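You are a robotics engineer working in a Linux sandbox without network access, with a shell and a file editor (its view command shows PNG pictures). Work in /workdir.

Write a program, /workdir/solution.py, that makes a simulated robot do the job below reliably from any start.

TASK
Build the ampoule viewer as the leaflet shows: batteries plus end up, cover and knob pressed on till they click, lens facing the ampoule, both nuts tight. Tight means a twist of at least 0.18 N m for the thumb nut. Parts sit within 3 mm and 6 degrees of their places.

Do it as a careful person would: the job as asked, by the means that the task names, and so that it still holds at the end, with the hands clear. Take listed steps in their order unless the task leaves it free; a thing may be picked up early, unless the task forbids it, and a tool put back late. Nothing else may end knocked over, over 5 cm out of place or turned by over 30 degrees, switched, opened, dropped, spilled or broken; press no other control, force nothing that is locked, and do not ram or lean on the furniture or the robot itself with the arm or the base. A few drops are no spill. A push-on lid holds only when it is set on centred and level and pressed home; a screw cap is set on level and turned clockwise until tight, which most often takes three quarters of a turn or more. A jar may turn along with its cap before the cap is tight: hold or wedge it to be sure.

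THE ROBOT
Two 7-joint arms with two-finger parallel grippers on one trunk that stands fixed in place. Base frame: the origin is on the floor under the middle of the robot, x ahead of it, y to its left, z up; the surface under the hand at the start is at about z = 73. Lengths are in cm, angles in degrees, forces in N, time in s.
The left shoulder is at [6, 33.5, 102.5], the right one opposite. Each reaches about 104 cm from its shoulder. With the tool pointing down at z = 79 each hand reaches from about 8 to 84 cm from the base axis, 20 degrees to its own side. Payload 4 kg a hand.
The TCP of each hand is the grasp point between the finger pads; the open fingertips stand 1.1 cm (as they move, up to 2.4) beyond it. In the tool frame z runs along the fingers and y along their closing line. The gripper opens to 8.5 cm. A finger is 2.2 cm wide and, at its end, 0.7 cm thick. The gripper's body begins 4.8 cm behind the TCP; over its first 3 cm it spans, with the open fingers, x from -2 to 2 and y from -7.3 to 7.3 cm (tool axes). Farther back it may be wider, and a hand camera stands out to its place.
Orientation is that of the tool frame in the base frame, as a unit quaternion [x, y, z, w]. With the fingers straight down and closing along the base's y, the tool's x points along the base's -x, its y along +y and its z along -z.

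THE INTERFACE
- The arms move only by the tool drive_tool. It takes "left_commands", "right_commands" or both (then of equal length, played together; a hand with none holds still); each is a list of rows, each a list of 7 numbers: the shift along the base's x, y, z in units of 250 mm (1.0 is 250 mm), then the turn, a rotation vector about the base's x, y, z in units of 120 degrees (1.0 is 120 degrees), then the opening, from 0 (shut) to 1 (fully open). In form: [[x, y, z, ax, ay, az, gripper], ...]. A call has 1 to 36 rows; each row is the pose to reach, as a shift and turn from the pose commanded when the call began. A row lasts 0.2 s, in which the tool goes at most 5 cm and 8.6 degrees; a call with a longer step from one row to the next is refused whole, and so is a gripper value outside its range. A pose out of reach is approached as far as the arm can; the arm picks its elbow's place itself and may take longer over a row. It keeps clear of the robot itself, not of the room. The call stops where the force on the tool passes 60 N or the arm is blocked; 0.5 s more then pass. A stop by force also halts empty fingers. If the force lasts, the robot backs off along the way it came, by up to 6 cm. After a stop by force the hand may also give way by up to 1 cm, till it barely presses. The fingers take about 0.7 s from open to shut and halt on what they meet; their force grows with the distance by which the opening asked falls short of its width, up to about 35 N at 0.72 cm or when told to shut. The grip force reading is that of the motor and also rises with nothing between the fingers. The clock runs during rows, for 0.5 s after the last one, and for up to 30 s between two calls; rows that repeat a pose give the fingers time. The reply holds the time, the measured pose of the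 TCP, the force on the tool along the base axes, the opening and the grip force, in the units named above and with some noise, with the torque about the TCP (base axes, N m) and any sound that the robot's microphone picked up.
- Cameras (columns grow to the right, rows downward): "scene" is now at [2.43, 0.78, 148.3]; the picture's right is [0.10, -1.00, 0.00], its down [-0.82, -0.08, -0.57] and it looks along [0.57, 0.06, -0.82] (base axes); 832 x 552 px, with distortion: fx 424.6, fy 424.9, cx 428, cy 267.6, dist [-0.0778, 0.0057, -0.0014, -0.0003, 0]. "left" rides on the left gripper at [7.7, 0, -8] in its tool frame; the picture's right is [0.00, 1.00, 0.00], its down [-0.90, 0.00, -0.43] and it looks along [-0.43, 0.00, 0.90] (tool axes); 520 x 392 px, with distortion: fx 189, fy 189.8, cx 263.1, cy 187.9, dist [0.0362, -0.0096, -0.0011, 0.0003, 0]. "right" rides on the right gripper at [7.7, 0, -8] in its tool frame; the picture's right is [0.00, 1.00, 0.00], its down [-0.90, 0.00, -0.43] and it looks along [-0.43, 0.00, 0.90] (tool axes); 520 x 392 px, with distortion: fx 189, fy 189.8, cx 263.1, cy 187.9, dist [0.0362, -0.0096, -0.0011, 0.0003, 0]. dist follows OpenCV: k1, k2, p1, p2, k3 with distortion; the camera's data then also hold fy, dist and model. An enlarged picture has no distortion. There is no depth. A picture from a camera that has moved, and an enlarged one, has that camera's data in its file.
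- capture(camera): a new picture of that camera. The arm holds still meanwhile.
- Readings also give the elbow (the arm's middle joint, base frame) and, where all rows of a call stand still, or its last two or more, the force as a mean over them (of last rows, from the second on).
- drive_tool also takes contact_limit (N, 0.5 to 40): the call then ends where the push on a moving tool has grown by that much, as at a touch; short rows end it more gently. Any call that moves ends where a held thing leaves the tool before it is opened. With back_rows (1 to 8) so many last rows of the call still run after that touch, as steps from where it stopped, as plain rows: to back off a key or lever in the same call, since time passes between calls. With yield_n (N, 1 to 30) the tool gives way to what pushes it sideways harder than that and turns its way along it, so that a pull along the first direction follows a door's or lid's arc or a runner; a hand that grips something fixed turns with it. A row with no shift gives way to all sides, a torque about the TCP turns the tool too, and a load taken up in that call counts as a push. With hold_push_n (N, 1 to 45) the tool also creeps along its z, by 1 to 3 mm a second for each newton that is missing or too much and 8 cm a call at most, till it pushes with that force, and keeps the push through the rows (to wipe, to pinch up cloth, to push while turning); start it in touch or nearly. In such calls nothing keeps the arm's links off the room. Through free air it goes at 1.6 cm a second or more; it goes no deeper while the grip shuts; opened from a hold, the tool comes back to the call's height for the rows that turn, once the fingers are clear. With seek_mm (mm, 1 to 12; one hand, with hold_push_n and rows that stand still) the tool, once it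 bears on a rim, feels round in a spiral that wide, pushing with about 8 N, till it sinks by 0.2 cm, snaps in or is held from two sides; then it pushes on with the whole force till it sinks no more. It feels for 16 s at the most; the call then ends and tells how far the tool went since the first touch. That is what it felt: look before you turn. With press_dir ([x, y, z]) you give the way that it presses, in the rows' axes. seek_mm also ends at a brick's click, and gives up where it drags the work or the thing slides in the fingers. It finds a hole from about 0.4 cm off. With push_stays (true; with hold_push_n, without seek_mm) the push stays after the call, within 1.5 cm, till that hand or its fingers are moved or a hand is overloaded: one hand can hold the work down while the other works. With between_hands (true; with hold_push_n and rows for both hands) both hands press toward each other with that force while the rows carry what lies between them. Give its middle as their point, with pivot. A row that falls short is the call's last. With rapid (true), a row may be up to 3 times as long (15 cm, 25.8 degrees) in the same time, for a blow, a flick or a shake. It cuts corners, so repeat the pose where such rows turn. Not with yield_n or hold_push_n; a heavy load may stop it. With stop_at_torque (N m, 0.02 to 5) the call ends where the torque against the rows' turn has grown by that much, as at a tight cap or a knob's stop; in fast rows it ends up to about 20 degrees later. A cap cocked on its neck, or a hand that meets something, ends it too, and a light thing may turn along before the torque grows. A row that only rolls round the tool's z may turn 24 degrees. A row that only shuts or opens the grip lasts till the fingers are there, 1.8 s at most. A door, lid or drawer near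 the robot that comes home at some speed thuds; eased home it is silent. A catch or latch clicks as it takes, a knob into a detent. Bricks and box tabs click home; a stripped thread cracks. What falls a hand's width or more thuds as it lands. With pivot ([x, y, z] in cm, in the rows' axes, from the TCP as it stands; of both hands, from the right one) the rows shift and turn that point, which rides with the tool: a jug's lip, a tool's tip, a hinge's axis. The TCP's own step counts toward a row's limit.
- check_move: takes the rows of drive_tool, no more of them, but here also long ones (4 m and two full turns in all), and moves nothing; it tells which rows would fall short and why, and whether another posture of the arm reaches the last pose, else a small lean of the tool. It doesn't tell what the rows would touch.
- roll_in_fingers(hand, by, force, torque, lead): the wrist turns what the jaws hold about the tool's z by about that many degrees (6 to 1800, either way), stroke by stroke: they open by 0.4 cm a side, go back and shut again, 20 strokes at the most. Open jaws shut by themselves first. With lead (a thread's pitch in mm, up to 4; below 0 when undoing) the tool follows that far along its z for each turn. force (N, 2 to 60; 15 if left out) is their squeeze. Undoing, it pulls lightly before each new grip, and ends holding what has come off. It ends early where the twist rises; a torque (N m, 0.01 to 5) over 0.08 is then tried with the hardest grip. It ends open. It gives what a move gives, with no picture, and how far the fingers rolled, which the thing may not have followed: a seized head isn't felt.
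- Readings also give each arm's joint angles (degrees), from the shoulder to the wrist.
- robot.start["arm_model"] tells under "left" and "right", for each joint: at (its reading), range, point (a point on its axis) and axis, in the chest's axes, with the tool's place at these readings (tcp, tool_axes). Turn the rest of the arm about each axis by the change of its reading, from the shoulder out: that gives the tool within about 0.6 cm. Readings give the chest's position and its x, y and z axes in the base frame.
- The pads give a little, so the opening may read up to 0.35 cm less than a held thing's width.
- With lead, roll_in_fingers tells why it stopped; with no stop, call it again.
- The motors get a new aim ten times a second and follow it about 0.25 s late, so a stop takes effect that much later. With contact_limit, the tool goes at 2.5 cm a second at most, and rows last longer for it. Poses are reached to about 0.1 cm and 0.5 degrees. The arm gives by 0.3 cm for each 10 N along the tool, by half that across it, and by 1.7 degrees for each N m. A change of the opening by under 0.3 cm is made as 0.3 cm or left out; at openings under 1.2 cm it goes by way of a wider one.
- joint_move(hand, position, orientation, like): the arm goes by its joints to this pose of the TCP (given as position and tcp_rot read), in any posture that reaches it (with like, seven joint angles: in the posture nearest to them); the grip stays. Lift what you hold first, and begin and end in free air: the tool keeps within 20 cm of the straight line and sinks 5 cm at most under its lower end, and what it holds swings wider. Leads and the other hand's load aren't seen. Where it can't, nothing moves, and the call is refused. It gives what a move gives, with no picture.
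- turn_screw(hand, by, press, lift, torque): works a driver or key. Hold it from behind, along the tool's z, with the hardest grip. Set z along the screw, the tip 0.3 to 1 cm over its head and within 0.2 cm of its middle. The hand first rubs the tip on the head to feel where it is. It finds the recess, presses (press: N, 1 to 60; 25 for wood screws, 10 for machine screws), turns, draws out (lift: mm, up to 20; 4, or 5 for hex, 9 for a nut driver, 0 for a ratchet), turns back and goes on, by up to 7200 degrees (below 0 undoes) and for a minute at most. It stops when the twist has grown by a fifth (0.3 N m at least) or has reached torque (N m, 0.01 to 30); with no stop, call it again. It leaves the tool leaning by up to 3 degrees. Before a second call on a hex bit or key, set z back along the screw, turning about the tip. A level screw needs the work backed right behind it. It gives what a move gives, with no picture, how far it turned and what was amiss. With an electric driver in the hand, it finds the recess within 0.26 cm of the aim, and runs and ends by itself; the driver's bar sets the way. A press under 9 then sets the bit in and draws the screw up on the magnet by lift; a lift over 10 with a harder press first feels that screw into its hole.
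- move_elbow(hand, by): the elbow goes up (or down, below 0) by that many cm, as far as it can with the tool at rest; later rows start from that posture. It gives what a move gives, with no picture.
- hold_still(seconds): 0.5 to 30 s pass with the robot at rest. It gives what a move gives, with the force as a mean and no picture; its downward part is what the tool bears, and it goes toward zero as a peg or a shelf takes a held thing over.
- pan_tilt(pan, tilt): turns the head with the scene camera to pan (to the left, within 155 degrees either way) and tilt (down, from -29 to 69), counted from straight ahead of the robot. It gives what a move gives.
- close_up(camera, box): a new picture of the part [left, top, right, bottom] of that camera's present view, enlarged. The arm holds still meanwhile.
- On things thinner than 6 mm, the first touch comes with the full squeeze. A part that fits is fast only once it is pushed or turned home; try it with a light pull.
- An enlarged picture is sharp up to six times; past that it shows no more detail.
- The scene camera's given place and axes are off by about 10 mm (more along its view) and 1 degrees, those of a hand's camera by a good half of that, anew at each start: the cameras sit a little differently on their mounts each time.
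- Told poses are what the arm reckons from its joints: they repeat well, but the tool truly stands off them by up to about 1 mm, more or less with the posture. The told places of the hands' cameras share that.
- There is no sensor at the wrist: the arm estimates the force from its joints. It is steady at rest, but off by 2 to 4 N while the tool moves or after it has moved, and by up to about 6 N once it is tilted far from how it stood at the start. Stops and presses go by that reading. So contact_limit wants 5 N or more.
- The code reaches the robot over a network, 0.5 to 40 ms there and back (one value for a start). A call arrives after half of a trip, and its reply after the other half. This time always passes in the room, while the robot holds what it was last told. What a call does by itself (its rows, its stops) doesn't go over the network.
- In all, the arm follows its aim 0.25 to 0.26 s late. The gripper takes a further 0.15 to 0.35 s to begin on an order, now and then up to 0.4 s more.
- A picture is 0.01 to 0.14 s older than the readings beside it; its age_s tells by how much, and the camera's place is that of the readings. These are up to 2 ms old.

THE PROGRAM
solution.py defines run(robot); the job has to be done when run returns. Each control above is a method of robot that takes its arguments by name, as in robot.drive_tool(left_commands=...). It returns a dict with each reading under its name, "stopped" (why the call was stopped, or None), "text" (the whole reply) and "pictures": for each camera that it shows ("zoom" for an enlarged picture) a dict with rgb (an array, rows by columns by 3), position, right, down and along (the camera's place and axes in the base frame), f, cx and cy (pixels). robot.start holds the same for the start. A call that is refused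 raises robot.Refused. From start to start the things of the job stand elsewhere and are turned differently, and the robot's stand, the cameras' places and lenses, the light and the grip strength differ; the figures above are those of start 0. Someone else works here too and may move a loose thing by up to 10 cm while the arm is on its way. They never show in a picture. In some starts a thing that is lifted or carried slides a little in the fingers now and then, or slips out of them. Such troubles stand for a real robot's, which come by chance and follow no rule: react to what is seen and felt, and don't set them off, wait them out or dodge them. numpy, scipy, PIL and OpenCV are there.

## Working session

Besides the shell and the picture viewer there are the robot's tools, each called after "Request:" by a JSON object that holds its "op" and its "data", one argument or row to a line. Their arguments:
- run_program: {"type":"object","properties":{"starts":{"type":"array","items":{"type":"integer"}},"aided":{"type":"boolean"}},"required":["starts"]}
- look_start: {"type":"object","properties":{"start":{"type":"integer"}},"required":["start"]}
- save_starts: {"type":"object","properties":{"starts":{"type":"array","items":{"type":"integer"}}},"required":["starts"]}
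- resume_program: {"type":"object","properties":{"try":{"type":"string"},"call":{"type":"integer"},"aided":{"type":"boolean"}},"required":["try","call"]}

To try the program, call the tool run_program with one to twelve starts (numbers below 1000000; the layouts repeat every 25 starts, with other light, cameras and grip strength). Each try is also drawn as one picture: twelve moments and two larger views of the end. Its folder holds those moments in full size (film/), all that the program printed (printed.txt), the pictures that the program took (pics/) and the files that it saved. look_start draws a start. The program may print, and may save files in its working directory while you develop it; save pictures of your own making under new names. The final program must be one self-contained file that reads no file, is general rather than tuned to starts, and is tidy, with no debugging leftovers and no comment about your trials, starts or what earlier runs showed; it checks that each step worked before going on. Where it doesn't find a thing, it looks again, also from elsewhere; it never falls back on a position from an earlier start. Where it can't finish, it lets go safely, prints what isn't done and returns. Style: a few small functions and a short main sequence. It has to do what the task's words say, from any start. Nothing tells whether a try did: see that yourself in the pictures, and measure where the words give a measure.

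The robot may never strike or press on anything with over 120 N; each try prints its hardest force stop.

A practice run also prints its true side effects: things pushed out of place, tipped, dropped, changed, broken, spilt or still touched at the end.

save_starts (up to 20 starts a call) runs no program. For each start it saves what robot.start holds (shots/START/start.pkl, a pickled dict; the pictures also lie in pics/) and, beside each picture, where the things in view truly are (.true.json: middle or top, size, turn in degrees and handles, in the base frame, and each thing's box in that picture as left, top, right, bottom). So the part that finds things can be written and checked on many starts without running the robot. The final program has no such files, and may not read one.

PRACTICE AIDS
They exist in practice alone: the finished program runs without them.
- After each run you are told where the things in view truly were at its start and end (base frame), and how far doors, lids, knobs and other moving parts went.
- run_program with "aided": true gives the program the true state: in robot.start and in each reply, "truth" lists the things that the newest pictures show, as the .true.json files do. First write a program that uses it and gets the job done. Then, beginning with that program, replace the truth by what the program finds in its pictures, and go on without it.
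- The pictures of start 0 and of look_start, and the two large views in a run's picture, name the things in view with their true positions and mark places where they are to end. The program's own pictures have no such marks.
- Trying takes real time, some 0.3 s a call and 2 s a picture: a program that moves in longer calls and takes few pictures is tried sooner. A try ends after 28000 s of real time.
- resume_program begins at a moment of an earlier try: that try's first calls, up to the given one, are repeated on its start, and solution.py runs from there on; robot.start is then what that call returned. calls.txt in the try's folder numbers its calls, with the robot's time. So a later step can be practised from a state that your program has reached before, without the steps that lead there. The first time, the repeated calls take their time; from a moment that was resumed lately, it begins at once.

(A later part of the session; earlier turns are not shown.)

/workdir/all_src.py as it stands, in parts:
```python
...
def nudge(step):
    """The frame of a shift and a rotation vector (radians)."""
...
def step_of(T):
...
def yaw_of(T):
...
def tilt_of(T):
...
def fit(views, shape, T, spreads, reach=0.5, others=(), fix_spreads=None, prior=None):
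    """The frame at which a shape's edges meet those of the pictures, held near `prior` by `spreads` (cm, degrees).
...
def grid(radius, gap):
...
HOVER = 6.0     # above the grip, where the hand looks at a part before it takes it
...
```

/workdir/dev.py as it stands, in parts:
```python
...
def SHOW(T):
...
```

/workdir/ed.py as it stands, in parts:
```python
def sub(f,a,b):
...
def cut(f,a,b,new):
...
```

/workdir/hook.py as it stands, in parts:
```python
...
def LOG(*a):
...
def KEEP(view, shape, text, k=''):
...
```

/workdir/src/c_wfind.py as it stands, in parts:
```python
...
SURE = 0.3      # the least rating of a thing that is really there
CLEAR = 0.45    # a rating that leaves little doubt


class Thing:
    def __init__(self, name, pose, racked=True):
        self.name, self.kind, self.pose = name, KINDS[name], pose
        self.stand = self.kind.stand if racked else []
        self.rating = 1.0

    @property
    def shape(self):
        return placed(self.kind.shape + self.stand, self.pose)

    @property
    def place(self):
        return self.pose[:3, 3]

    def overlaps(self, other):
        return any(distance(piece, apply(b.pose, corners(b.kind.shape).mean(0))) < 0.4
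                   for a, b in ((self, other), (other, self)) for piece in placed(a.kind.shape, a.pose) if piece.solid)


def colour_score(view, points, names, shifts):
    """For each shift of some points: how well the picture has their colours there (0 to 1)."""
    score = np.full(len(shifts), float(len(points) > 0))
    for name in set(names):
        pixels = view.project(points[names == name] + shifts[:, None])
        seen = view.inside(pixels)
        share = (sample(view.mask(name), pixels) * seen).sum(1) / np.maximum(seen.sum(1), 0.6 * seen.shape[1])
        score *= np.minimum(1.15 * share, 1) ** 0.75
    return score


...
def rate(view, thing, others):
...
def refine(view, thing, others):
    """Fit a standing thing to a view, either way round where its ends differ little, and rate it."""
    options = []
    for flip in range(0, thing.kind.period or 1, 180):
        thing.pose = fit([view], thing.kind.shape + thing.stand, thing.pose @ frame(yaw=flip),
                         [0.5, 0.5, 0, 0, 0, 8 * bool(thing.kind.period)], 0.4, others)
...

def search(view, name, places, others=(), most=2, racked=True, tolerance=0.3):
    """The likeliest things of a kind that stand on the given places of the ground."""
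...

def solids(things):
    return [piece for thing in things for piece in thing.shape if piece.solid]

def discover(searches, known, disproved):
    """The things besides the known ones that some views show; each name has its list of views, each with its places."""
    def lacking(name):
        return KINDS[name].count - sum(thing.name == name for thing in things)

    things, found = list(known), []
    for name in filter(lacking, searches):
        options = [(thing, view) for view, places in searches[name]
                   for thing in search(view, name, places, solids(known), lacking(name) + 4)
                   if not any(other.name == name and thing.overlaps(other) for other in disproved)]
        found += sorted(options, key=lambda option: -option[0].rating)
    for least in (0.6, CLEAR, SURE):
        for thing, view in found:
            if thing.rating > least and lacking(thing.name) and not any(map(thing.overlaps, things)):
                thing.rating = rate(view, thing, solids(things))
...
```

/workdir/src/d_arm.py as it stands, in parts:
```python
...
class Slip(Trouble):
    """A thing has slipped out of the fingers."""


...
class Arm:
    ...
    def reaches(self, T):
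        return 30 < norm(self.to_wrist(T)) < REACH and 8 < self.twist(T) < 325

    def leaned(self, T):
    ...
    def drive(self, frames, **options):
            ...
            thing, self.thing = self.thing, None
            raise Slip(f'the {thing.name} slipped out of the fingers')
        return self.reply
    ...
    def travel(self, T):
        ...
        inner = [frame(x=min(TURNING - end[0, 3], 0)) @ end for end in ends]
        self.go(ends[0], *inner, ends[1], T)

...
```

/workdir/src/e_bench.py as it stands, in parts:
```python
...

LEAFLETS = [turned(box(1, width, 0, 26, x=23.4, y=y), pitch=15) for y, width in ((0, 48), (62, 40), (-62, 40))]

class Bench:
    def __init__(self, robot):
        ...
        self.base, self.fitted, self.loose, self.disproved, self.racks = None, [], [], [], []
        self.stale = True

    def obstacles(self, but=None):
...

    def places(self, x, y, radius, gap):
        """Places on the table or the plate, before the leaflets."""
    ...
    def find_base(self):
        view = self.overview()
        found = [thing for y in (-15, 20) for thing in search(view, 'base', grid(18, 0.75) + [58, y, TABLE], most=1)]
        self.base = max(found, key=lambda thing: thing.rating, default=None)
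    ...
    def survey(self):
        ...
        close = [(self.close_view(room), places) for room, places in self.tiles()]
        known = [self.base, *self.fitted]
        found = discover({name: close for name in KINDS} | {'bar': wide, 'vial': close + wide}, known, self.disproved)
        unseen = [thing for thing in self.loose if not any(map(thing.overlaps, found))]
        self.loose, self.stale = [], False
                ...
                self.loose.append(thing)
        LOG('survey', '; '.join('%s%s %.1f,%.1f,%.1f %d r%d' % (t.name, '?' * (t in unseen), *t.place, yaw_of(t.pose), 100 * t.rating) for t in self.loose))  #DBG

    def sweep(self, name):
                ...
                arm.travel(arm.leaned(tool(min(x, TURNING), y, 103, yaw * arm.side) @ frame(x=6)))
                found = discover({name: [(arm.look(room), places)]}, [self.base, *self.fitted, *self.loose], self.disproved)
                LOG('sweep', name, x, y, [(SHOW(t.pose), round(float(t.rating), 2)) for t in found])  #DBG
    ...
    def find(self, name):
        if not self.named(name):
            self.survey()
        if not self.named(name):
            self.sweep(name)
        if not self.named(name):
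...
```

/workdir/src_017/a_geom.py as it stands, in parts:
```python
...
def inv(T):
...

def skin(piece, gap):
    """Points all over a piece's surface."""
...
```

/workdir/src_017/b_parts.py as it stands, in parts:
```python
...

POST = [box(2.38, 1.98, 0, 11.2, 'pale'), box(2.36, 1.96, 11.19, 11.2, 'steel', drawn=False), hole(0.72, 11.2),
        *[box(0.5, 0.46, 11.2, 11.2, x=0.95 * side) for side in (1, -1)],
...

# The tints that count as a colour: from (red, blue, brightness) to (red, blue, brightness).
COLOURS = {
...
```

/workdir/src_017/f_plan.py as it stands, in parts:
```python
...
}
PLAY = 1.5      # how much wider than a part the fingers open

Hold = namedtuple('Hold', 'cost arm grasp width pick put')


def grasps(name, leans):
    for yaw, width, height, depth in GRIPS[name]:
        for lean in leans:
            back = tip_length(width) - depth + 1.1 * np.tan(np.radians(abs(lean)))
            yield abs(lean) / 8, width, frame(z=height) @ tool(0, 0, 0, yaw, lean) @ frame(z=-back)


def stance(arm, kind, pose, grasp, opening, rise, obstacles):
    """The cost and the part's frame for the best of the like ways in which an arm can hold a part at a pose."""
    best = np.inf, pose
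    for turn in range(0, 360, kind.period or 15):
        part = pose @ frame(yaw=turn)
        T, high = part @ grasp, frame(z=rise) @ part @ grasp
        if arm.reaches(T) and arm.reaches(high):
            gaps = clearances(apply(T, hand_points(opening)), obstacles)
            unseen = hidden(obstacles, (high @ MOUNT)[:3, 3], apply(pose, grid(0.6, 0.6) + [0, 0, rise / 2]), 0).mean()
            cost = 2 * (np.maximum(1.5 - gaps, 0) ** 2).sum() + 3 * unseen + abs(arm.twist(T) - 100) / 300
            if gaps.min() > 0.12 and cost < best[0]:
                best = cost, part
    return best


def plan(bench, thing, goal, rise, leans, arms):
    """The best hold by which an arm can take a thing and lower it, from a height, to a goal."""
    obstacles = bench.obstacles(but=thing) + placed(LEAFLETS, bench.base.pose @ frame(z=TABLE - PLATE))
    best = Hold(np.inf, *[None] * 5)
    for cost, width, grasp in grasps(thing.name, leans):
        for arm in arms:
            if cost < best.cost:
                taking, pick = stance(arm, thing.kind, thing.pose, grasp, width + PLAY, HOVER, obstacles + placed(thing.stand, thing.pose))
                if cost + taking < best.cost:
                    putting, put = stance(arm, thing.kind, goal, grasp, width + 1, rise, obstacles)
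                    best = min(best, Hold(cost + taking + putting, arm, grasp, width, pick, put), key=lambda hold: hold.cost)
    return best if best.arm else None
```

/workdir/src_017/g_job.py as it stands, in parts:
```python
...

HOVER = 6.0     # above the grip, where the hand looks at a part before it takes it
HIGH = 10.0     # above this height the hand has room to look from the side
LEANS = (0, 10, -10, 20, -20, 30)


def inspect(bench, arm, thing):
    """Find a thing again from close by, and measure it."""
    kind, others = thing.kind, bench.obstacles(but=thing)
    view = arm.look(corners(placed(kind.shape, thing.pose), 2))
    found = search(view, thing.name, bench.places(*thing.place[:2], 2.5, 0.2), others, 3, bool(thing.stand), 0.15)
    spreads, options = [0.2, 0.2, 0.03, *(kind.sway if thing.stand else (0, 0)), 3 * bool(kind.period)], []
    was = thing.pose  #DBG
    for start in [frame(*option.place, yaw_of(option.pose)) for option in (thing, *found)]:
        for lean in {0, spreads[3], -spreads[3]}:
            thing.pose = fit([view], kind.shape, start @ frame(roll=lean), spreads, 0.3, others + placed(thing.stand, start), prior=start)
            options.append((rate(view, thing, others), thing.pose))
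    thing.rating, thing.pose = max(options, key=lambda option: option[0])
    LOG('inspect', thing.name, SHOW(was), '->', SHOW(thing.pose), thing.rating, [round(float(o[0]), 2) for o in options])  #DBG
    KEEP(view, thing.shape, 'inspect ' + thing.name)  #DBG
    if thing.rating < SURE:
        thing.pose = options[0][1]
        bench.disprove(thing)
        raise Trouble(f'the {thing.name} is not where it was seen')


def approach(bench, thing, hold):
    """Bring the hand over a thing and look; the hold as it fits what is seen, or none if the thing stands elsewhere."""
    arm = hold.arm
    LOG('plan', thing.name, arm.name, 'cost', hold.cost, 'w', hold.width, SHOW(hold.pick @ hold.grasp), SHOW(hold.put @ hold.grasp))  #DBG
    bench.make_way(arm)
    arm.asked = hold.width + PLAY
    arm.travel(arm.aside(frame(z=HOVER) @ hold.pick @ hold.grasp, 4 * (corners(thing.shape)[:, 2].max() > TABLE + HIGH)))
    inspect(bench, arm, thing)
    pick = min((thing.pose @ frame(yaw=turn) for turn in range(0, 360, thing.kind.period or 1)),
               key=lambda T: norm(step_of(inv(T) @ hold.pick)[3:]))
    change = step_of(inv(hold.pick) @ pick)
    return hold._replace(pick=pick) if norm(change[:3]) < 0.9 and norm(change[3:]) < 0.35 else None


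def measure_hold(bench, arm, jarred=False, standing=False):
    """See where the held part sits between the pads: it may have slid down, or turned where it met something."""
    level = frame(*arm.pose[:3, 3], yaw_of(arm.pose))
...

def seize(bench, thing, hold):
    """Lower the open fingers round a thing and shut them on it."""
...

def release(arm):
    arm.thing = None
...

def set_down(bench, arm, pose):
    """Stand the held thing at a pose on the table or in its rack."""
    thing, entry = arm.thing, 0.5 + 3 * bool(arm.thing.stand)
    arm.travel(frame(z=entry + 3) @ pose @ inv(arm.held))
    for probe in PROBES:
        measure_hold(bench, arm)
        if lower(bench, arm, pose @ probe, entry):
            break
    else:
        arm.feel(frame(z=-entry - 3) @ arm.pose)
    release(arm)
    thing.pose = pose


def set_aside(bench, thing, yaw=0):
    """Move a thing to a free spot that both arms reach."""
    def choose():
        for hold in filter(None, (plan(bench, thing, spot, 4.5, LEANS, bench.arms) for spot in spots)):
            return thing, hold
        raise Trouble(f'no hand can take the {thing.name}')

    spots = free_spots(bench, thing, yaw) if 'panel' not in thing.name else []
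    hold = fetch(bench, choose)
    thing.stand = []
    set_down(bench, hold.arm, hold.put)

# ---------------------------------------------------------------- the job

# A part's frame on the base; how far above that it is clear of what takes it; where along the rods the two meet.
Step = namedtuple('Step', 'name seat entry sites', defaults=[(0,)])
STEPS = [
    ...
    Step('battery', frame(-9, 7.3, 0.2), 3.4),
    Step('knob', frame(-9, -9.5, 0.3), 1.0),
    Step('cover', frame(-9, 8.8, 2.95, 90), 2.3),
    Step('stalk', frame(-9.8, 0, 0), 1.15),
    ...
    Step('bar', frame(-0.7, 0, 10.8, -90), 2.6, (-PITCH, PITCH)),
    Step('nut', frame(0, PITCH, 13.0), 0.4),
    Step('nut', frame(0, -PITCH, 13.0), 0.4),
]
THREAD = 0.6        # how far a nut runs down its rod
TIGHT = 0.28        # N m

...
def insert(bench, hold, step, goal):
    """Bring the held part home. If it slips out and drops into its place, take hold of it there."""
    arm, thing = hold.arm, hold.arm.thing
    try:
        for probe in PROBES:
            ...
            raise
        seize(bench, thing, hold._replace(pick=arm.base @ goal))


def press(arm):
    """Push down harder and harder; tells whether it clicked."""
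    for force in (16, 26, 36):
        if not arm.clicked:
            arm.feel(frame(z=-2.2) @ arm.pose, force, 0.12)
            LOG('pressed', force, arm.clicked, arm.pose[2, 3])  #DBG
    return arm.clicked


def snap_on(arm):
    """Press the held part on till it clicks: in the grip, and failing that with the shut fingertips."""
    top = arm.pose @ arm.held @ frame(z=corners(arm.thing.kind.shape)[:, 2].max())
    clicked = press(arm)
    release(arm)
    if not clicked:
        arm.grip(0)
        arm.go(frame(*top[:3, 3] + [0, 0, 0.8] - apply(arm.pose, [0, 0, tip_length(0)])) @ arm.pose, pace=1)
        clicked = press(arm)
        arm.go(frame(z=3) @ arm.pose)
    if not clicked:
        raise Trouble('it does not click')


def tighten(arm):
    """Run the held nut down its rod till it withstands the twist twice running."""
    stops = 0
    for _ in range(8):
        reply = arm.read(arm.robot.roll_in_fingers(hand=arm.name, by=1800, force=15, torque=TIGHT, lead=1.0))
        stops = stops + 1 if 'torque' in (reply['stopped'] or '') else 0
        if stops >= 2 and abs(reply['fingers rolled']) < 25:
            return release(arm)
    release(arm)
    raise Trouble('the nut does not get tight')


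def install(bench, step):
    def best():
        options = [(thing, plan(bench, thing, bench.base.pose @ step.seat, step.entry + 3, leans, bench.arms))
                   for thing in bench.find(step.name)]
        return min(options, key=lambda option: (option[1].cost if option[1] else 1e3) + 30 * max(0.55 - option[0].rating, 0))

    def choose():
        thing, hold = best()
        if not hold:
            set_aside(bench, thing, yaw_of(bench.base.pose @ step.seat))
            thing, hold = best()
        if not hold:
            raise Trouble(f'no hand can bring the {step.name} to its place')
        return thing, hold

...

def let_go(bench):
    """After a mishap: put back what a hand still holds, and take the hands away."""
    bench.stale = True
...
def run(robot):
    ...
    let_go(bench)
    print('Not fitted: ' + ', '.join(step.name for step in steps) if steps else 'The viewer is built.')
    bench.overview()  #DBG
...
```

View /workdir/m1.png

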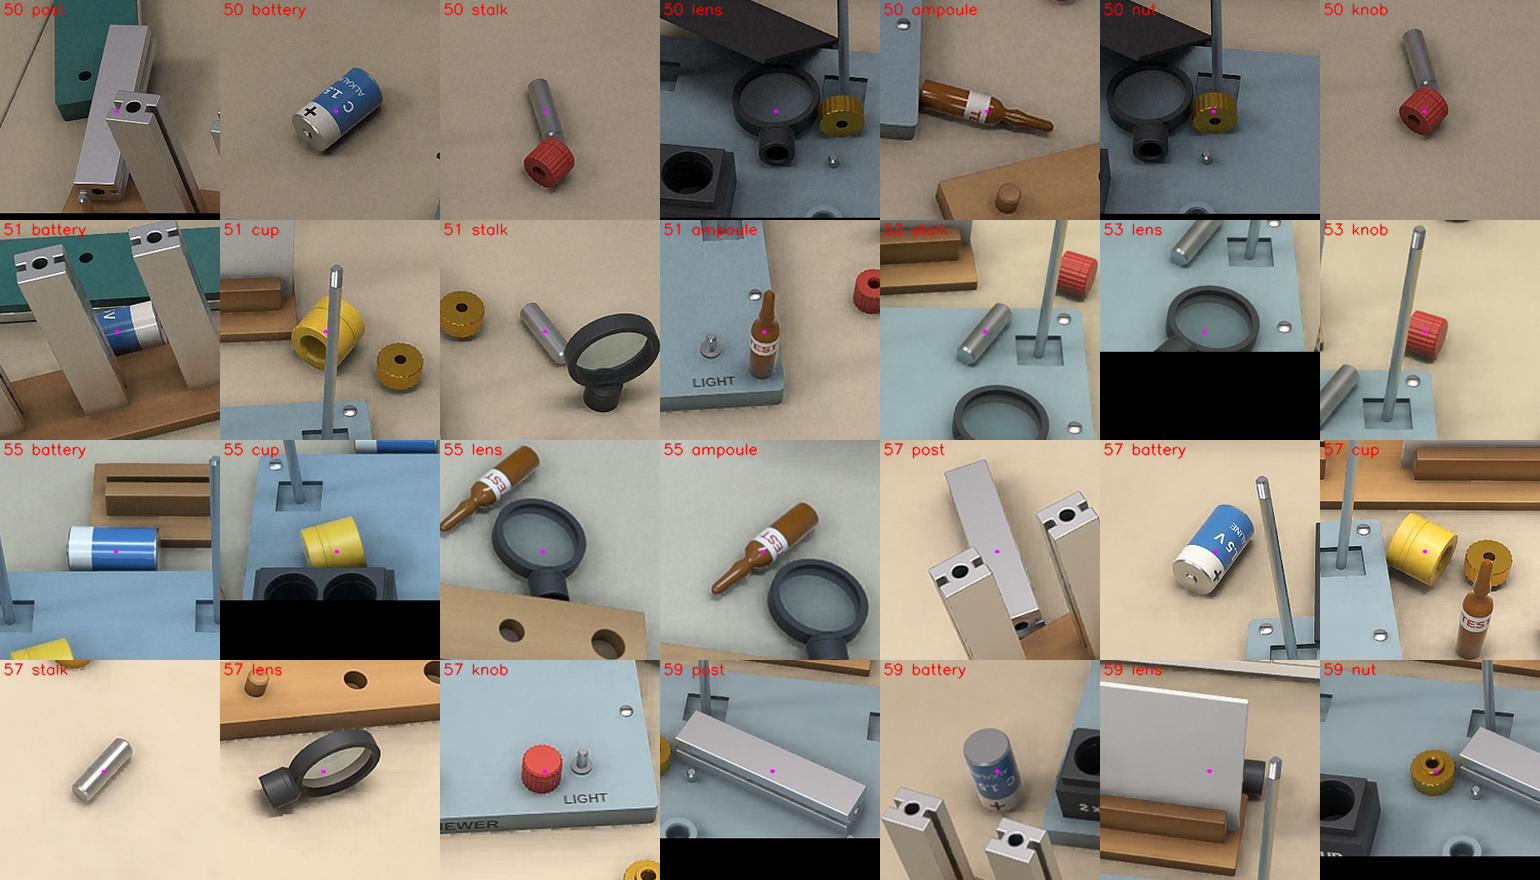

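```bash
cd /workdir; python3 - <<'E'
from ed import *
sub('a_geom.py','''def skin(piece, gap):''','''def bulk(shape):
    return max(shape, key=lambda piece: piece.half.prod())


def skin(piece, gap):''')
cut('b_parts.py','POST = [','# The tints','''def socket(piece):
    return turned(piece, roll=180)


POST = [box(2.38, 1.98, 0, 11.2, 'pale'), box(2.36, 1.96, 11.19, 11.2, 'steel', drawn=False), hole(0.72, 11.2),
        *[box(0.5, 0.46, 11.2, 11.2, x=0.95 * side) for side in (1, -1)],
        *[turned(box(11.2, 0.46, 5.6, 5.6, x=1.19 * side), pitch=90 * side) for side in (1, -1)]]
BAR = [box(26, 5, 0, 1.6, 'teal'), *[hole(0.7, 1.6, x=k * PITCH, y=0.7) for k in (-1, 0, 1)]]
BATTERY = [rod(2.53, 0, 3.43, 'blue'), rod(2.53, 3.43, 4.8), rod(2.4, 4.8, 4.85, 'steel', drawn=False), hole(0.64, 5.0),
           rod(2.4, -0.01, 0, 'steel', drawn=False)]
LENS = [rod(2.0, 0, 1.4, 'black'), turned(rod(4.95, 3.52, 4.52, 'black'), roll=90),
        turned(rod(4.2, 3.51, 4.53, drawn=False), roll=90), turned(rod(2.6, 3.5, 4.54, 'clear', drawn=False), roll=90),
        *[turned(hole(4.2, 4.02, y=0.51 * side), roll=-90 * side) for side in (1, -1)]]
AMPOULE = [rod(1.6, 0, 2.4, 'amber'), rod(1.6, 2.4, 3.5), rod(1.6, 3.5, 3.9, 'amber'),
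           rod(0.9, 3.9, 5.7, 'amber', drawn=False), rod(0.6, 6.2, 7.3, 'amber')]
VIAL = [rod(3.0, 0.1, 3.3, 'label'), rod(3.0, 3.3, 5.0, 'label', drawn=False), rod(2.3, 5.45, 5.75, 'cap')]
POST_RACK = [box(4.2, 5.4, -0.8, 0, 'wood', drawn=False), rod(0.5, 0, 3.5, drawn=False)]
PANEL_RACK = [box(10, 5, -0.75, 0.05, 'wood', drawn=False), box(7.95, 1.9, 0.05, 1.75, 'wood')]

# A thing in one of the ways in which it rests. Its shape; how many there are; the angle after which it looks the same
# again (0: round); what it stands in, how high, and how far it may lean there about its x and y. If it has fallen over:
# the kind that it becomes when it is tipped back, and its own frame in the frame of that one.
Kind = namedtuple('Kind', 'name shape count period stand rise sway righted', defaults=([], 0, (0, 0), None))
KINDS = {kind.name: kind for kind in (
    Kind('base', BASE, 1, 360, [], PLATE - TABLE),
    Kind('black panel', [box(9.45, 0.3, 0, 10.7, 'black')], 1, 180, PANEL_RACK, 0.75, (2, 0)),
    Kind('white panel', [box(9.45, 0.3, 0, 10.7, 'steel')], 1, 180, PANEL_RACK, 0.75, (2, 0)),
    Kind('post', POST, 3, 180, POST_RACK, 0.8),
    Kind('bar', BAR, 1, 360),
    Kind('block', [box(16, 4.44, 0, 2, 'wood'), hole(1.3, 2), rod(1.1, 2, 2.9, x=-6)], 1, 360),
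    Kind('cover', [box(7.16, 4.18, 0.06, 2.8, 'black'), socket(box(6.5, 3.5, 0.06, 0.06))], 1, 180),
    Kind('vial', VIAL, 12, 0),
    Kind('battery', BATTERY, 2, 0),
    Kind('cup', [rod(3.12, 0.04, 2.84, 'yellow'), hole(1.93, 2.84), socket(hole(0.6, 0.04))], 1, 0),
    Kind('nut', [rod(2.5, 0.42, 1.54, 'yellow'), hole(0.65, 1.54), rod(1.3, 0, 0.42), socket(hole(0.65, 0))], 2, 0),
    Kind('knob', [rod(2.14, 0.12, 1.77, 'red'), socket(hole(0.7, 0.12))], 1, 0),
    Kind('ampoule', AMPOULE, 1, 0, [rod(3.6, -0.4, 1.6, drawn=False)], 0.4, (2, 2)),
    Kind('lens', LENS, 1, 180),
    Kind('stalk', [rod(1.2, 0.18, 3.92, 'pale'), rod(1.0, 4.03, 4.04, 'steel')], 1, 0))}


def bare(kind):
    return kind._replace(stand=[], rise=0, sway=(0, 0))


def fallen(name, yaw, *pitches):
    """The kinds that a part becomes as it tips over toward its `yaw` side, by each of some angles in turn."""
    upright = kind = bare(KINDS[name])
    before = np.eye(4)
    for pitch in pitches:
        rest = frame(pitch=pitch) @ frame(yaw=yaw)
        points = np.vstack([skin(piece, 0.2) for piece in placed(upright.shape, rest)])
        rest = frame(*-bulk(placed(upright.shape, rest)).at[:2, 3], -points[:, 2].min()) @ rest
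        shape = placed(upright.shape, rest)
        footprint = box(*np.ptp(points, axis=0)[:2], 0, 0, x=np.mean(np.quantile(corners(shape)[:, 0], (0, 1))), drawn=False)
        period = upright.period if pitch == 180 else 180 if name in ('post', 'stalk') else 360
        kind = upright._replace(shape=[footprint] + shape, period=period, righted=(kind, before @ inv(rest)))
        before = rest
        yield kind


# The other ways in which a part may rest once it has left its first place.
STRAYS = [bare(KINDS['post']), bare(KINDS['ampoule']), *fallen('post', 0, 90), *fallen('post', 90, 90),
          *fallen('stalk', 0, 90), *fallen('ampoule', 0, 90), *fallen('lens', 90, 96), *fallen('lens', 0, 112),
          *fallen('cover', 90, 90), *(kind for name in ('battery', 'cup', 'nut', 'knob', 'cover') for kind in fallen(name, 0, 90, 180))]

''')
cut('c_wfind.py','class Thing','def colour_score','''class Thing:
    def __init__(self, kind, pose):
        self.name, self.kind, self.pose, self.rating = kind.name, kind, pose, 1.0

    @property
    def shape(self):
        return placed(self.kind.shape + self.kind.stand, self.pose)

    @property
    def stand(self):
        return placed(self.kind.stand, self.pose)

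    @property
    def place(self):
        return self.pose[:3, 3]

    def overlaps(self, other):
        return any(distance(piece, apply(b.pose, bulk(b.kind.shape).at[:3, 3])) < 0.4
                   for a, b in ((self, other), (other, self)) for piece in placed(a.kind.shape, a.pose) if piece.solid)


def alike(kind, pose, step=15):
    """The frames in which a thing of a kind looks as it does at a pose."""
    return [pose @ frame(yaw=turn) for turn in range(0, 360, kind.period or step)]


''')
sub('c_wfind.py',"thing.kind.shape + thing.stand, thing.pose @","thing.kind.shape + thing.kind.stand, thing.pose @")
sub('c_wfind.py','"""Fit a standing thing','"""Fit a resting thing')
cut('c_wfind.py','def search','def solids','''def search(view, kind, places, others=(), most=2, tolerance=0.3):
    """The likeliest things of a kind that rest on the given places of the ground."""
    middle, rise, radius = np.r_[places.mean(0)[:2], TABLE], [0, 0, kind.rise], kind.shape[0].half[:2].max()
    turns, found = np.arange(0, kind.period or 1, min(np.degrees(4 * tolerance / radius), 15)), []
    scores = np.array([likeness(view, Thing(kind, frame(*middle + rise, turn)).shape, places - middle, tolerance) for turn in turns])
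    while len(found) < most and scores.max() > 0.2:
        turn, place = np.unravel_index(scores.argmax(), scores.shape)
        scores[:, norm(places - places[place]) < max(radius, 1.5)] = 0
        found.append(refine(view, Thing(kind, frame(*places[place] + rise, turns[turn])), others))
    return found


''')
cut('c_wfind.py','def discover','    for least in','''def discover(searches, known, disproved):
    """The things besides the known ones that some views show; each search is a kind, a view and the places to try."""
    def lacking(kind):
        return kind.count - sum(thing.name == kind.name for thing in things)

    things = list(known)
    found = [(thing, view) for kind, view, places in searches if lacking(kind)
             for thing in search(view, kind, places, solids(known), lacking(kind) + 4)
             if not any(other.kind is kind and thing.overlaps(other) for other in disproved)]
    found.sort(key=lambda option: (list(KINDS).index(option[0].name), -option[0].rating))
''')
sub('c_wfind.py',"lacking(thing.name) and not","lacking(thing.kind) and not")
sub('e_bench.py',"        self.stale = True\n","        self.strayed, self.faults, self.stale = set(), [], True\n")
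sub('e_bench.py',"    def places(self","""    def kinds(self, *names):
        return [KINDS[name] for name in names] + [kind for kind in STRAYS if kind.name in self.strayed.intersection(names)]

    def places(self""")
sub('e_bench.py',"search(view, 'base',","search(view, KINDS['base'],")
sub('e_bench.py',"        known = [self.base, *self.fitted]\n        found = discover({name: close for name in KINDS} | {'bar': wide, 'vial': close + wide}, known, self.disproved)\n",
"""        known, patches = [self.base, *self.fitted], {'bar': wide, 'vial': close + wide}
        found = discover([(kind, *patch) for kind in self.kinds(*KINDS) for patch in patches.get(kind.name, close)], known, self.disproved)
""")
sub('e_bench.py',"""                found = discover({name: [(arm.look(room), places)]}, [self.base, *self.fitted, *self.loose], self.disproved)""",
"""                view = arm.look(room)
                found = discover([(kind, view, places) for kind in self.kinds(name)], [self.base, *self.fitted, *self.loose], self.disproved)""")
sub('e_bench.py',"""        if not self.named(name):
            self.survey()
""","""        if not self.named(name):
            self.strayed.add(name)
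            self.survey()
""")
sub('e_bench.py',"(t.name, '?' * (t in unseen),","(t.name, '?' * (t in unseen) + '_' * bool(t.kind.righted),")
sub('d_arm.py',"""        return 30 < norm(self.to_wrist(T)) < REACH and 8 < self.twist(T) < 325
""","""        \"\"\"A tool that leans steeply has to point across the body, clear of the wrist's stretched posture.\"\"\"
        return 30 < norm(self.to_wrist(T)) < REACH and 8 < self.twist(T) < 325 and (T[2, 2] < -0.78 or self.side * T[1, 2] < -0.7)
""")
sub('d_arm.py',"self.go(ends[0], *inner, ends[1], T)","self.go(ends[0], *inner, ends[1], T, pace=2 if self.thing else 3.5)")

cut('f_plan.py','PLAY = 1.5',None,'''PLAY = 1.5      # how much wider than a part the fingers open
LEANS = (0, 10, -10, 20, -20, 30)
STEEP = -55     # the lean from which a quarter turn sets a fallen part up

Hold = namedtuple('Hold', 'cost thing arm grasp width pick put')


def grasps(kind, leans):
    for yaw, width, height, depth in GRIPS[kind.name]:
        for lean in leans:
            back = tip_length(width) - depth + 1.1 * np.tan(np.radians(abs(lean)))
            yield abs(lean) / 8, width, frame(z=height) @ tool(0, 0, 0, yaw, lean) @ frame(z=-back)


def fallen_grasps(kind, leans):
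    """Across a fallen part's middle, the fingers' lowest corner clear of the ground both now and once it is set up."""
    piece = bulk(kind.shape)
    width = np.ptp(corners([piece])[:, 1])
    corner = frame(max(corners(kind.shape)[:, 0].min() + 1.45, 0), 0, max(piece.at[2, 3] - 1.1, 0.2))
    for yaw, lean in [(0, STEEP)] if STEEP in leans else [(yaw, lean) for yaw in (0, 180) for lean in leans]:
        yield abs(lean) / 8, width, corner @ tool(0, 0, 0, yaw, lean) @ frame(-1.1 * np.sign(lean), 0, -tip_length(width))


def stance(arm, poses, grasp, opening, rise, obstacles):
    """The cost and the part's frame for the best of some poses in which an arm can hold a part."""
    best = np.inf, None
    for pose in poses:
        T, high = pose @ grasp, frame(z=rise) @ pose @ grasp
        if arm.reaches(T) and arm.reaches(high):
            gaps = clearances(apply(T, hand_points(opening)), obstacles)
            unseen = hidden(obstacles, (high @ MOUNT)[:3, 3], pose[:3, 3] + grid(0.6, 0.6) + [0, 0, rise / 2], 0).mean()
            cost = 2 * (np.maximum(1.5 - gaps, 0) ** 2).sum() + 3 * unseen + abs(arm.twist(T) - 100) / 300
            if gaps.min() > 0.12 and cost < best[0]:
                best = cost, pose
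    return best


def plan(bench, thing, goals, rise, leans):
    """The best hold by which an arm can take a thing and lower it, from a height, to one of some goals."""
    obstacles = bench.obstacles(but=thing) + placed(LEAFLETS, bench.base.pose @ frame(z=TABLE - PLATE))
    best = Hold(np.inf, *[None] * 6)
    for cost, width, grasp in (fallen_grasps if thing.kind.righted else grasps)(thing.kind, leans):
        for arm in bench.arms:
            if cost < best.cost:
                taking, pick = stance(arm, alike(thing.kind, thing.pose), grasp, width + PLAY, HOVER, obstacles + thing.stand)
                if cost + taking < best.cost:
                    putting, put = stance(arm, goals, grasp, width + 1, rise, obstacles)
                    best = min(best, Hold(cost + taking + putting, thing, arm, grasp, width, pick, put), key=lambda hold: hold.cost)
    return best if best.arm else None


def free_spots(bench, thing):
    """Places on the bare table before the base that have room round them, the best first."""
    view, middle = bench.overview(), bench.base.place - [22, 0, PLATE - TABLE]
    spots = grid(10, 2) * [1, 2.5, 1] + middle
    empty = colour_score(view, grid(3, 1), np.full(49, 'table'), spots)
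    room = np.min([distance(piece, spots + [0, 0, 1]) for piece in bench.obstacles(but=thing)], 0) - thing.kind.shape[0].half[:2].max()
    merit = np.minimum(room, 7) * empty - 0.08 * norm(spots - middle)
    return [spots[k] for k in np.argsort(-merit)[:12] if room[k] > 1]


def plan_righting(bench, thing, spot):
    return plan(bench, thing, [frame(*spot, turn) @ thing.kind.righted[1] for turn in range(0, 360, 15)], 4.5, [STEEP])


def plan_aside(bench, thing, yaw=0):
    """A hold that brings a thing to a free spot. A fallen one is tipped back there, or else first laid crosswise."""
    for spot in free_spots(bench, thing):
        if not thing.kind.righted:
            hold = plan(bench, thing, alike(thing.kind, frame(*spot, yaw)), 4.5, LEANS)
        elif not (hold := plan_righting(bench, thing, spot)):
            crosswise = [frame(*spot, turn) for turn in (90, -90) if plan_righting(bench, Thing(thing.kind, frame(*spot, turn)), spot)]
            hold = plan(bench, thing, [T for pose in crosswise for T in alike(thing.kind, pose)], 4.5, LEANS)
        if hold:
            return hold
    return None
''')
E
grep -n "thing.stand\|\.stand" src/*.py
```

```text
src/c_wfind.py:15:        return placed(self.kind.shape + self.kind.stand, self.pose)
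src/c_wfind.py:19:        return placed(self.kind.stand, self.pose)
src/c_wfind.py:79:        thing.pose = fit([view], thing.kind.shape + thing.kind.stand, thing.pose @ frame(yaw=flip),
src/f_plan.py:64:                taking, pick = stance(arm, alike(thing.kind, thing.pose), grasp, width + PLAY, HOVER, obstacles + thing.stand)
src/g_job.py:14:    found = search(view, thing.name, bench.places(*thing.place[:2], 2.5, 0.2), others, 3, bool(thing.stand), 0.15)
src/g_job.py:15:    spreads, options = [0.2, 0.2, 0.03, *(kind.sway if thing.stand else (0, 0)), 3 * bool(kind.period)], []
src/g_job.py:19:            thing.pose = fit([view], kind.shape, start @ frame(roll=lean), spreads, 0.3, others + placed(thing.stand, start), prior=start)
src/g_job.py:31:    """Bring the hand over a thing and look; the hold as it fits what is seen, or none if the thing stands elsewhere."""
src/g_job.py:82:    bench.racks += placed(thing.stand, thing.pose)
src/g_job.py:169:    thing, entry = arm.thing, 0.5 + 3 * bool(arm.thing.stand)
src/g_job.py:190:    thing.stand = []
src/g_job.py:315:    thing.stand, thing.pose = [], bench.base.pose @ goal
```

```bash
cd /workdir; python3 - <<'E'
from ed import *
sub('f_plan.py',"STEEP = -55     # the lean from which a quarter turn sets a fallen part up","STEEP = (-55, -65)      # the leans from which a quarter turn sets a fallen part up")
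sub('f_plan.py',"[(0, STEEP)] if STEEP in leans else [(yaw, lean) for yaw in (0, 180) for lean in leans]:","[(yaw, lean) for yaw in ((0,) if leans is STEEP else (0, 180)) for lean in leans]:")
sub('f_plan.py',"4.5, [STEEP])","4.5, STEEP)")
sub('f_plan.py',"placed(LEAFLETS,","placed(FURNITURE,")
sub('e_bench.py',"LEAFLETS = [turned(box(1, width, 0, 26, x=23.4, y=y), pitch=15) for y, width in ((0, 48), (62, 40), (-62, 40))]",
"""# The table top and the three leaflets that stand on it, seen from under the base.
FURNITURE = [box(200, 200, -1, 0), *[turned(box(1, width, 0, 26, x=23.4, y=y), pitch=15) for y, width in ((0, 48), (62, 40), (-62, 40))]]""")
sub('f_plan.py',"PLAY = 1.5 ","HOVER = 6.0     # above the grip, where the hand looks at a part before it takes it\nPLAY = 1.5 ")
cut('g_job.py','HOVER = 6.0','def measure_hold','''HIGH = 10.0     # above this height the hand has room to look from the side


def settle(view, thing, others):
    """Fit a thing closely to a hand's view, leaning as its stand allows, and rate it."""
    kind, start, options = thing.kind, frame(*thing.place, yaw_of(thing.pose)), []
    for lean in {0, kind.sway[0], -kind.sway[0]}:
        thing.pose = fit([view], kind.shape, start @ frame(roll=lean), [0.2, 0.2, 0.03, *kind.sway, 3 * bool(kind.period)], 0.3,
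                         others + placed(kind.stand, start), prior=start)
        options.append((rate(view, thing, others), thing.pose))
    thing.rating, thing.pose = max(options, key=lambda option: option[0])
    return thing


def inspect(bench, arm, thing):
    """Find a thing again from close by, and measure it."""
    others, places = bench.obstacles(but=thing), bench.places(*thing.place[:2], 2.5, 0.2)
    view = arm.look(corners(placed(thing.kind.shape, thing.pose), 2))
    found = [option for kind in bench.kinds(thing.name) for option in search(view, kind, places, others, 3, 0.15)]
    options = [settle(view, option, others) for option in (Thing(thing.kind, thing.pose), *found)]
    best = max(options, key=lambda option: option.rating + 0.03 * (option is options[0]))
    LOG('inspect', thing.name, SHOW(thing.pose), '->', SHOW(best.pose), best.rating, [('%d:%.2f' % (bench.kinds(thing.name).index(o.kind) if any(o.kind is k for k in bench.kinds(thing.name)[:1]) else 1 + [k is o.kind for k in bench.kinds(thing.name)[1:] + [o.kind]].index(True), o.rating)) for o in options].__repr__().replace("'", ''))  #DBG
    KEEP(view, best.shape, 'inspect ' + thing.name)  #DBG
    if best.rating < PLAIN:
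        bench.disprove(thing)
        raise Trouble(f'the {thing.name} is not where it was seen')
    thing.kind, thing.pose, thing.rating = best.kind, best.pose, best.rating


def approach(bench, hold):
    """Bring the hand over a thing and look; the hold as it fits what is seen, or none if the thing rests otherwise."""
    arm, thing, kind = hold.arm, hold.thing, hold.thing.kind
    LOG('plan', thing.name + '_' * bool(kind.righted), arm.name, 'cost', hold.cost, 'w', hold.width, SHOW(hold.pick @ hold.grasp), SHOW(hold.put @ hold.grasp))  #DBG
    bench.make_way(arm)
    arm.asked = min(hold.width + PLAY, FULL_OPENING)
    arm.travel(arm.aside(frame(z=HOVER) @ hold.pick @ hold.grasp, 4 * (corners(thing.shape)[:, 2].max() > TABLE + HIGH)))
    inspect(bench, arm, thing)
    pick = min(alike(thing.kind, thing.pose, 1), key=lambda T: norm(step_of(inv(T) @ hold.pick)[3:]))
    change = step_of(inv(hold.pick) @ pick)
    return hold._replace(pick=pick) if thing.kind is kind and norm(change[:3]) < 0.9 and norm(change[3:]) < 0.35 else None


''')
sub('c_wfind.py',"CLEAR = 0.45","PLAIN = 0.35    # the same from close by\nCLEAR = 0.45")
cut('g_job.py','def seize','def release','''def seize(bench, hold):
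    """Lower the open fingers round a thing and shut them on it."""
    arm, thing, T = hold.arm, hold.thing, hold.pick @ hold.grasp
    arm.width = hold.width
    arm.go(frame(z=HOVER - 1) @ T, frame(z=3.5) @ T)
    arm.feel(T)
    if arm.short_of(T) < 0.35:
        arm.grip(max(hold.width - (0.4 if thing.name == 'ampoule' else 0.9), 0))
    LOG('gripped', thing.name, round(arm.opening - hold.width, 2), arm.reply[arm.name + '_finger_force'], SHOW(inv(arm.pose) @ T))  #DBG
    if abs(arm.opening - hold.width) > min(0.3, hold.width / 2):
        if thing.rating < CLEAR:
            bench.disprove(thing)
        raise Trouble(f'the fingers did not get round the {thing.name}')
    arm.carry(thing, nudge(step_of(inv(arm.pose) @ T) * [1, 0, 1, 0, 1, 0]) @ inv(hold.grasp))


def take(bench, hold):
    arm, thing = hold.arm, hold.thing
    seize(bench, hold)
    bench.racks += thing.stand
    measure_hold(bench, arm, standing=True)
    thing.pose = arm.pose @ arm.held
    arm.go(frame(z=3) @ arm.pose, pace=1)


''')
cut('g_job.py','def free_spots','# ---------------------------------------------------------------- the job','''def set_down(bench, arm, pose):
    """Let the held thing go at a pose on the table or in its rack."""
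    thing, entry = arm.thing, 0.5 + 3 * bool(arm.thing.stand)
    arm.travel(frame(z=entry + 3) @ pose @ inv(arm.held))
    for probe in PROBES:
        measure_hold(bench, arm)
        if lower(bench, arm, pose @ probe, entry):
            break
    else:
        arm.feel(frame(z=-entry - 3) @ arm.pose)
    release(arm)
    thing.pose = pose


def set_aside(bench, hold):
    thing = hold.thing
    bench.strayed.add(thing.name)
    thing.kind = next(kind for kind in reversed(bench.kinds(thing.name)) if kind.shape is thing.kind.shape)
    set_down(bench, hold.arm, hold.put)
    if tilt_of(hold.put) > 45:
        thing.kind, thing.pose = thing.kind.righted[0], hold.put @ inv(thing.kind.righted[1])


''')
sub('g_job.py',"seize(bench, thing, hold._replace(pick=arm.base @ goal))","seize(bench, hold._replace(pick=arm.base @ goal))")
sub('g_job.py',"    arm, thing = hold.arm, hold.arm.thing\n    try:","    arm, thing = hold.arm, hold.thing\n    try:")
cut('g_job.py','def snap_on','def let_go','''def snap_on(arm):
    """Press the held part on, in the grip and failing that with the shut fingertips; tells whether it clicked."""
    top = arm.pose @ arm.held @ frame(z=corners(arm.thing.kind.shape)[:, 2].max())
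    press(arm)
    release(arm)
    if not arm.clicked:
        arm.grip(0)
        arm.go(frame(*top[:3, 3] + [0, 0, 0.8] - apply(arm.pose, [0, 0, tip_length(0)])) @ arm.pose, pace=1)
        press(arm)
        arm.go(frame(z=3) @ arm.pose)
    return arm.clicked


def twist(arm, by, force, torque):
    """Roll the held nut clockwise; tells whether the torque was reached."""
    return 'torque' in (arm.read(arm.robot.roll_in_fingers(hand=arm.name, by=by, force=force, torque=torque, lead=1.0))['stopped'] or '')


def tighten(arm):
    """Run the held nut down its rod; tells whether it then withstands the hardest grip's twist."""
    for _ in range(3):
        any(twist(arm, 1800, 15, 1.55 * TIGHT) for _ in range(4))
        tight = twist(arm, 90, 60, 1.2 * TIGHT) and abs(arm.reply['fingers rolled']) < 30
        if tight:
            break
    release(arm)
    return tight


def fit_in(bench, hold, step):
    """Bring the held part home, make it fast and see that it stands there."""
    arm, thing, goal = hold.arm, hold.thing, inv(bench.base.pose) @ hold.put
    insert(bench, hold, step, goal)
    if step.fasten is None:
        release(arm)
    elif not step.fasten(arm):
        bench.faults.append(f'the {step.name} is in its place, but may not be fast')
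    goal = goal @ frame(z=-THREAD * (step.name == 'nut'))
    if not stands_at(bench, arm, thing, goal):
        raise Slip(thing)
    thing.kind, thing.pose = bare(thing.kind), bench.base.pose @ goal
    bench.loose.remove(thing)
    bench.fitted.append(thing)
    bench.stale = step.name == 'white panel'      # the last of the tall things that may have hidden others


def next_hold(bench, step):
    """The hold for the next move, and whether it is the step itself. Before that come whatever lies on the plate, a part
    that no one hand can bring to its seat as it rests, and its neighbours if no hand gets at it."""
    seat, leans = bench.base.pose @ step.seat, (0,) if step.name == 'nut' else LEANS
    things = sorted(bench.find(step.name), key=lambda thing: -thing.rating)
    movable = [thing for thing in bench.loose if thing.name in GRIPS and 'panel' not in thing.name and thing.rating > CLEAR]
    for thing in movable:
        if thing.place[2] > PLATE - 0.3 and (hold := plan_aside(bench, thing)):
            return hold, False
    holds = [plan(bench, thing, alike(thing.kind, seat), step.entry + 3, leans) for thing in things if not thing.kind.righted]
    if any(holds):
        return min(filter(None, holds), key=lambda hold: hold.cost + 30 * max(0.55 - hold.thing.rating, 0)), True
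    near = sorted((norm(thing.place - things[0].place), k, thing) for k, thing in enumerate(movable) if thing not in things)
    for thing in things * ('panel' not in step.name) + [thing for gap, _, thing in near if gap < 14]:
        if hold := plan_aside(bench, thing, yaw_of(seat)):
            return hold, False
    raise Trouble(f'no hand can take the {step.name}')


def install(bench, step):
    if bench.stale:
        bench.survey()
    for _ in range(10):
        hold, last = next_hold(bench, step)
        if hold := approach(bench, hold):
            take(bench, hold)
            if last:
                return fit_in(bench, hold, step)
            set_aside(bench, hold)
    raise Trouble(f'the {step.name} does not get to its place')


''')
# the list of steps goes after the functions that it names
s=open('/workdir/src/g_job.py').read()
i=s.index("# A part's frame on the base;"); j=s.index("THREAD = 0.6")
steps=s[i:j]; s=s[:i]+s[j:]
steps=steps.replace("where along the rods the two meet.","where along the rods the two meet;\n# how it is made fast.").replace("'name seat entry sites', defaults=[(0,)]","'name seat entry sites fasten', defaults=[(0,), None]")
steps=steps.replace("0.3), 1.0)","0.3), 1.0, fasten=snap_on)").replace("90), 2.3)","90), 2.3, fasten=snap_on)").replace("13.0), 0.4)","13.0), 0.4, fasten=tighten)")
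s=s.replace("def fit_in(",steps+"\n\ndef fit_in(").replace("TIGHT = 0.28 ","TIGHT = 0.18 ")
open('/workdir/src/g_job.py','w').write(s)
cut('g_job.py','def press','def snap_on','''def press(arm):
    """Push down harder and harder till it clicks."""
    for force in (16, 26, 36):
        if not arm.clicked:
            arm.feel(frame(z=-2.2) @ arm.pose, force, 0.12)
            LOG('pressed', force, arm.clicked, arm.pose[2, 3])  #DBG


''')
sub('d_arm.py','''    """A thing has slipped out of the fingers."""
''','''    """A thing has left the fingers and is not in its place."""

    def __init__(self, thing):
        super().__init__(f'the {thing.name} was dropped')
        self.name = thing.name
''')
sub('d_arm.py',"raise Slip(f'the {thing.name} slipped out of the fingers')","raise Slip(thing)")
sub('g_job.py',"            let_go(bench)\n    return False","            if isinstance(trouble, Slip):\n                bench.strayed.add(trouble.name)\n            let_go(bench)\n    return False")
sub('g_job.py',"""    print('Not fitted: ' + ', '.join(step.name for step in steps) if steps else 'The viewer is built.')""",
"""    undone = bench.faults + [f'the {step.name} is not fitted' for step in steps]
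    print('Not done: ' + '; '.join(undone) + '.' if undone else 'The viewer is built.')""")
sub('g_job.py',"""[('%d:%.2f' % (bench.kinds(thing.name).index(o.kind) if any(o.kind is k for k in bench.kinds(thing.name)[:1]) else 1 + [k is o.kind for k in bench.kinds(thing.name)[1:] + [o.kind]].index(True), o.rating)) for o in options].__repr__().replace("'", ''))""",
"""'[' + ' '.join('%d:%.2f' % ([k is o.kind for k in bench.kinds(thing.name) + [o.kind]].index(True), o.rating) for o in options) + ']')""")
E
python3 build.py; grep -h SEATED runs/01[67]*/log.txt | awk '{n=$3; if ($4=="panel") n=n"p"; r[n]=r[n]" "$NF} END {for (k in r) print k, r[k]}' | python3 -c "
import sys
for l in sys.stdin:
    a=l.split(); print(a[0], sorted(map(float,a[1:]))[:9])"
```

```text
battery [0.687, 0.71, 0.745, 0.745, 0.754, 0.771, 0.809, 0.824, 0.834]
nut [0.912, 0.913, 0.92, 0.93, 0.933, 0.937, 0.938, 0.94, 0.943]
ampoule [0.575, 0.657, 0.665, 0.666, 0.668, 0.672, 0.684, 0.684, 0.686]
blackp [0.674, 0.717, 0.738, 0.781, 0.785, 0.786, 0.789, 0.796, 0.831]
whitep [0.0, 0.697, 0.721, 0.745, 0.88, 0.889, 0.963, 0.987, 0.99]
stalk [0.541, 0.595, 0.64, 0.665, 0.667, 0.668, 0.732, 0.741, 0.747]
lens [0.704, 0.759, 0.777, 0.837, 0.844, 0.857, 0.865, 0.866, 0.868]
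cup [0.811, 0.813, 0.819, 0.82, 0.821, 0.83, 0.832, 0.835, 0.836]
knob [0.868, 0.87, 0.872, 0.885, 0.885, 0.894, 0.897, 0.902, 0.907]
cover [0.0, 0.191, 0.214, 0.511, 0.75, 0.757, 0.776, 0.803, 0.807]
post [0.111, 0.112, 0.449, 0.544, 0.554, 0.558, 0.563, 0.573, 0.573]
bar [0.69, 0.712, 0.725, 0.745, 0.752, 0.767, 0.795, 0.799, 0.812]
```

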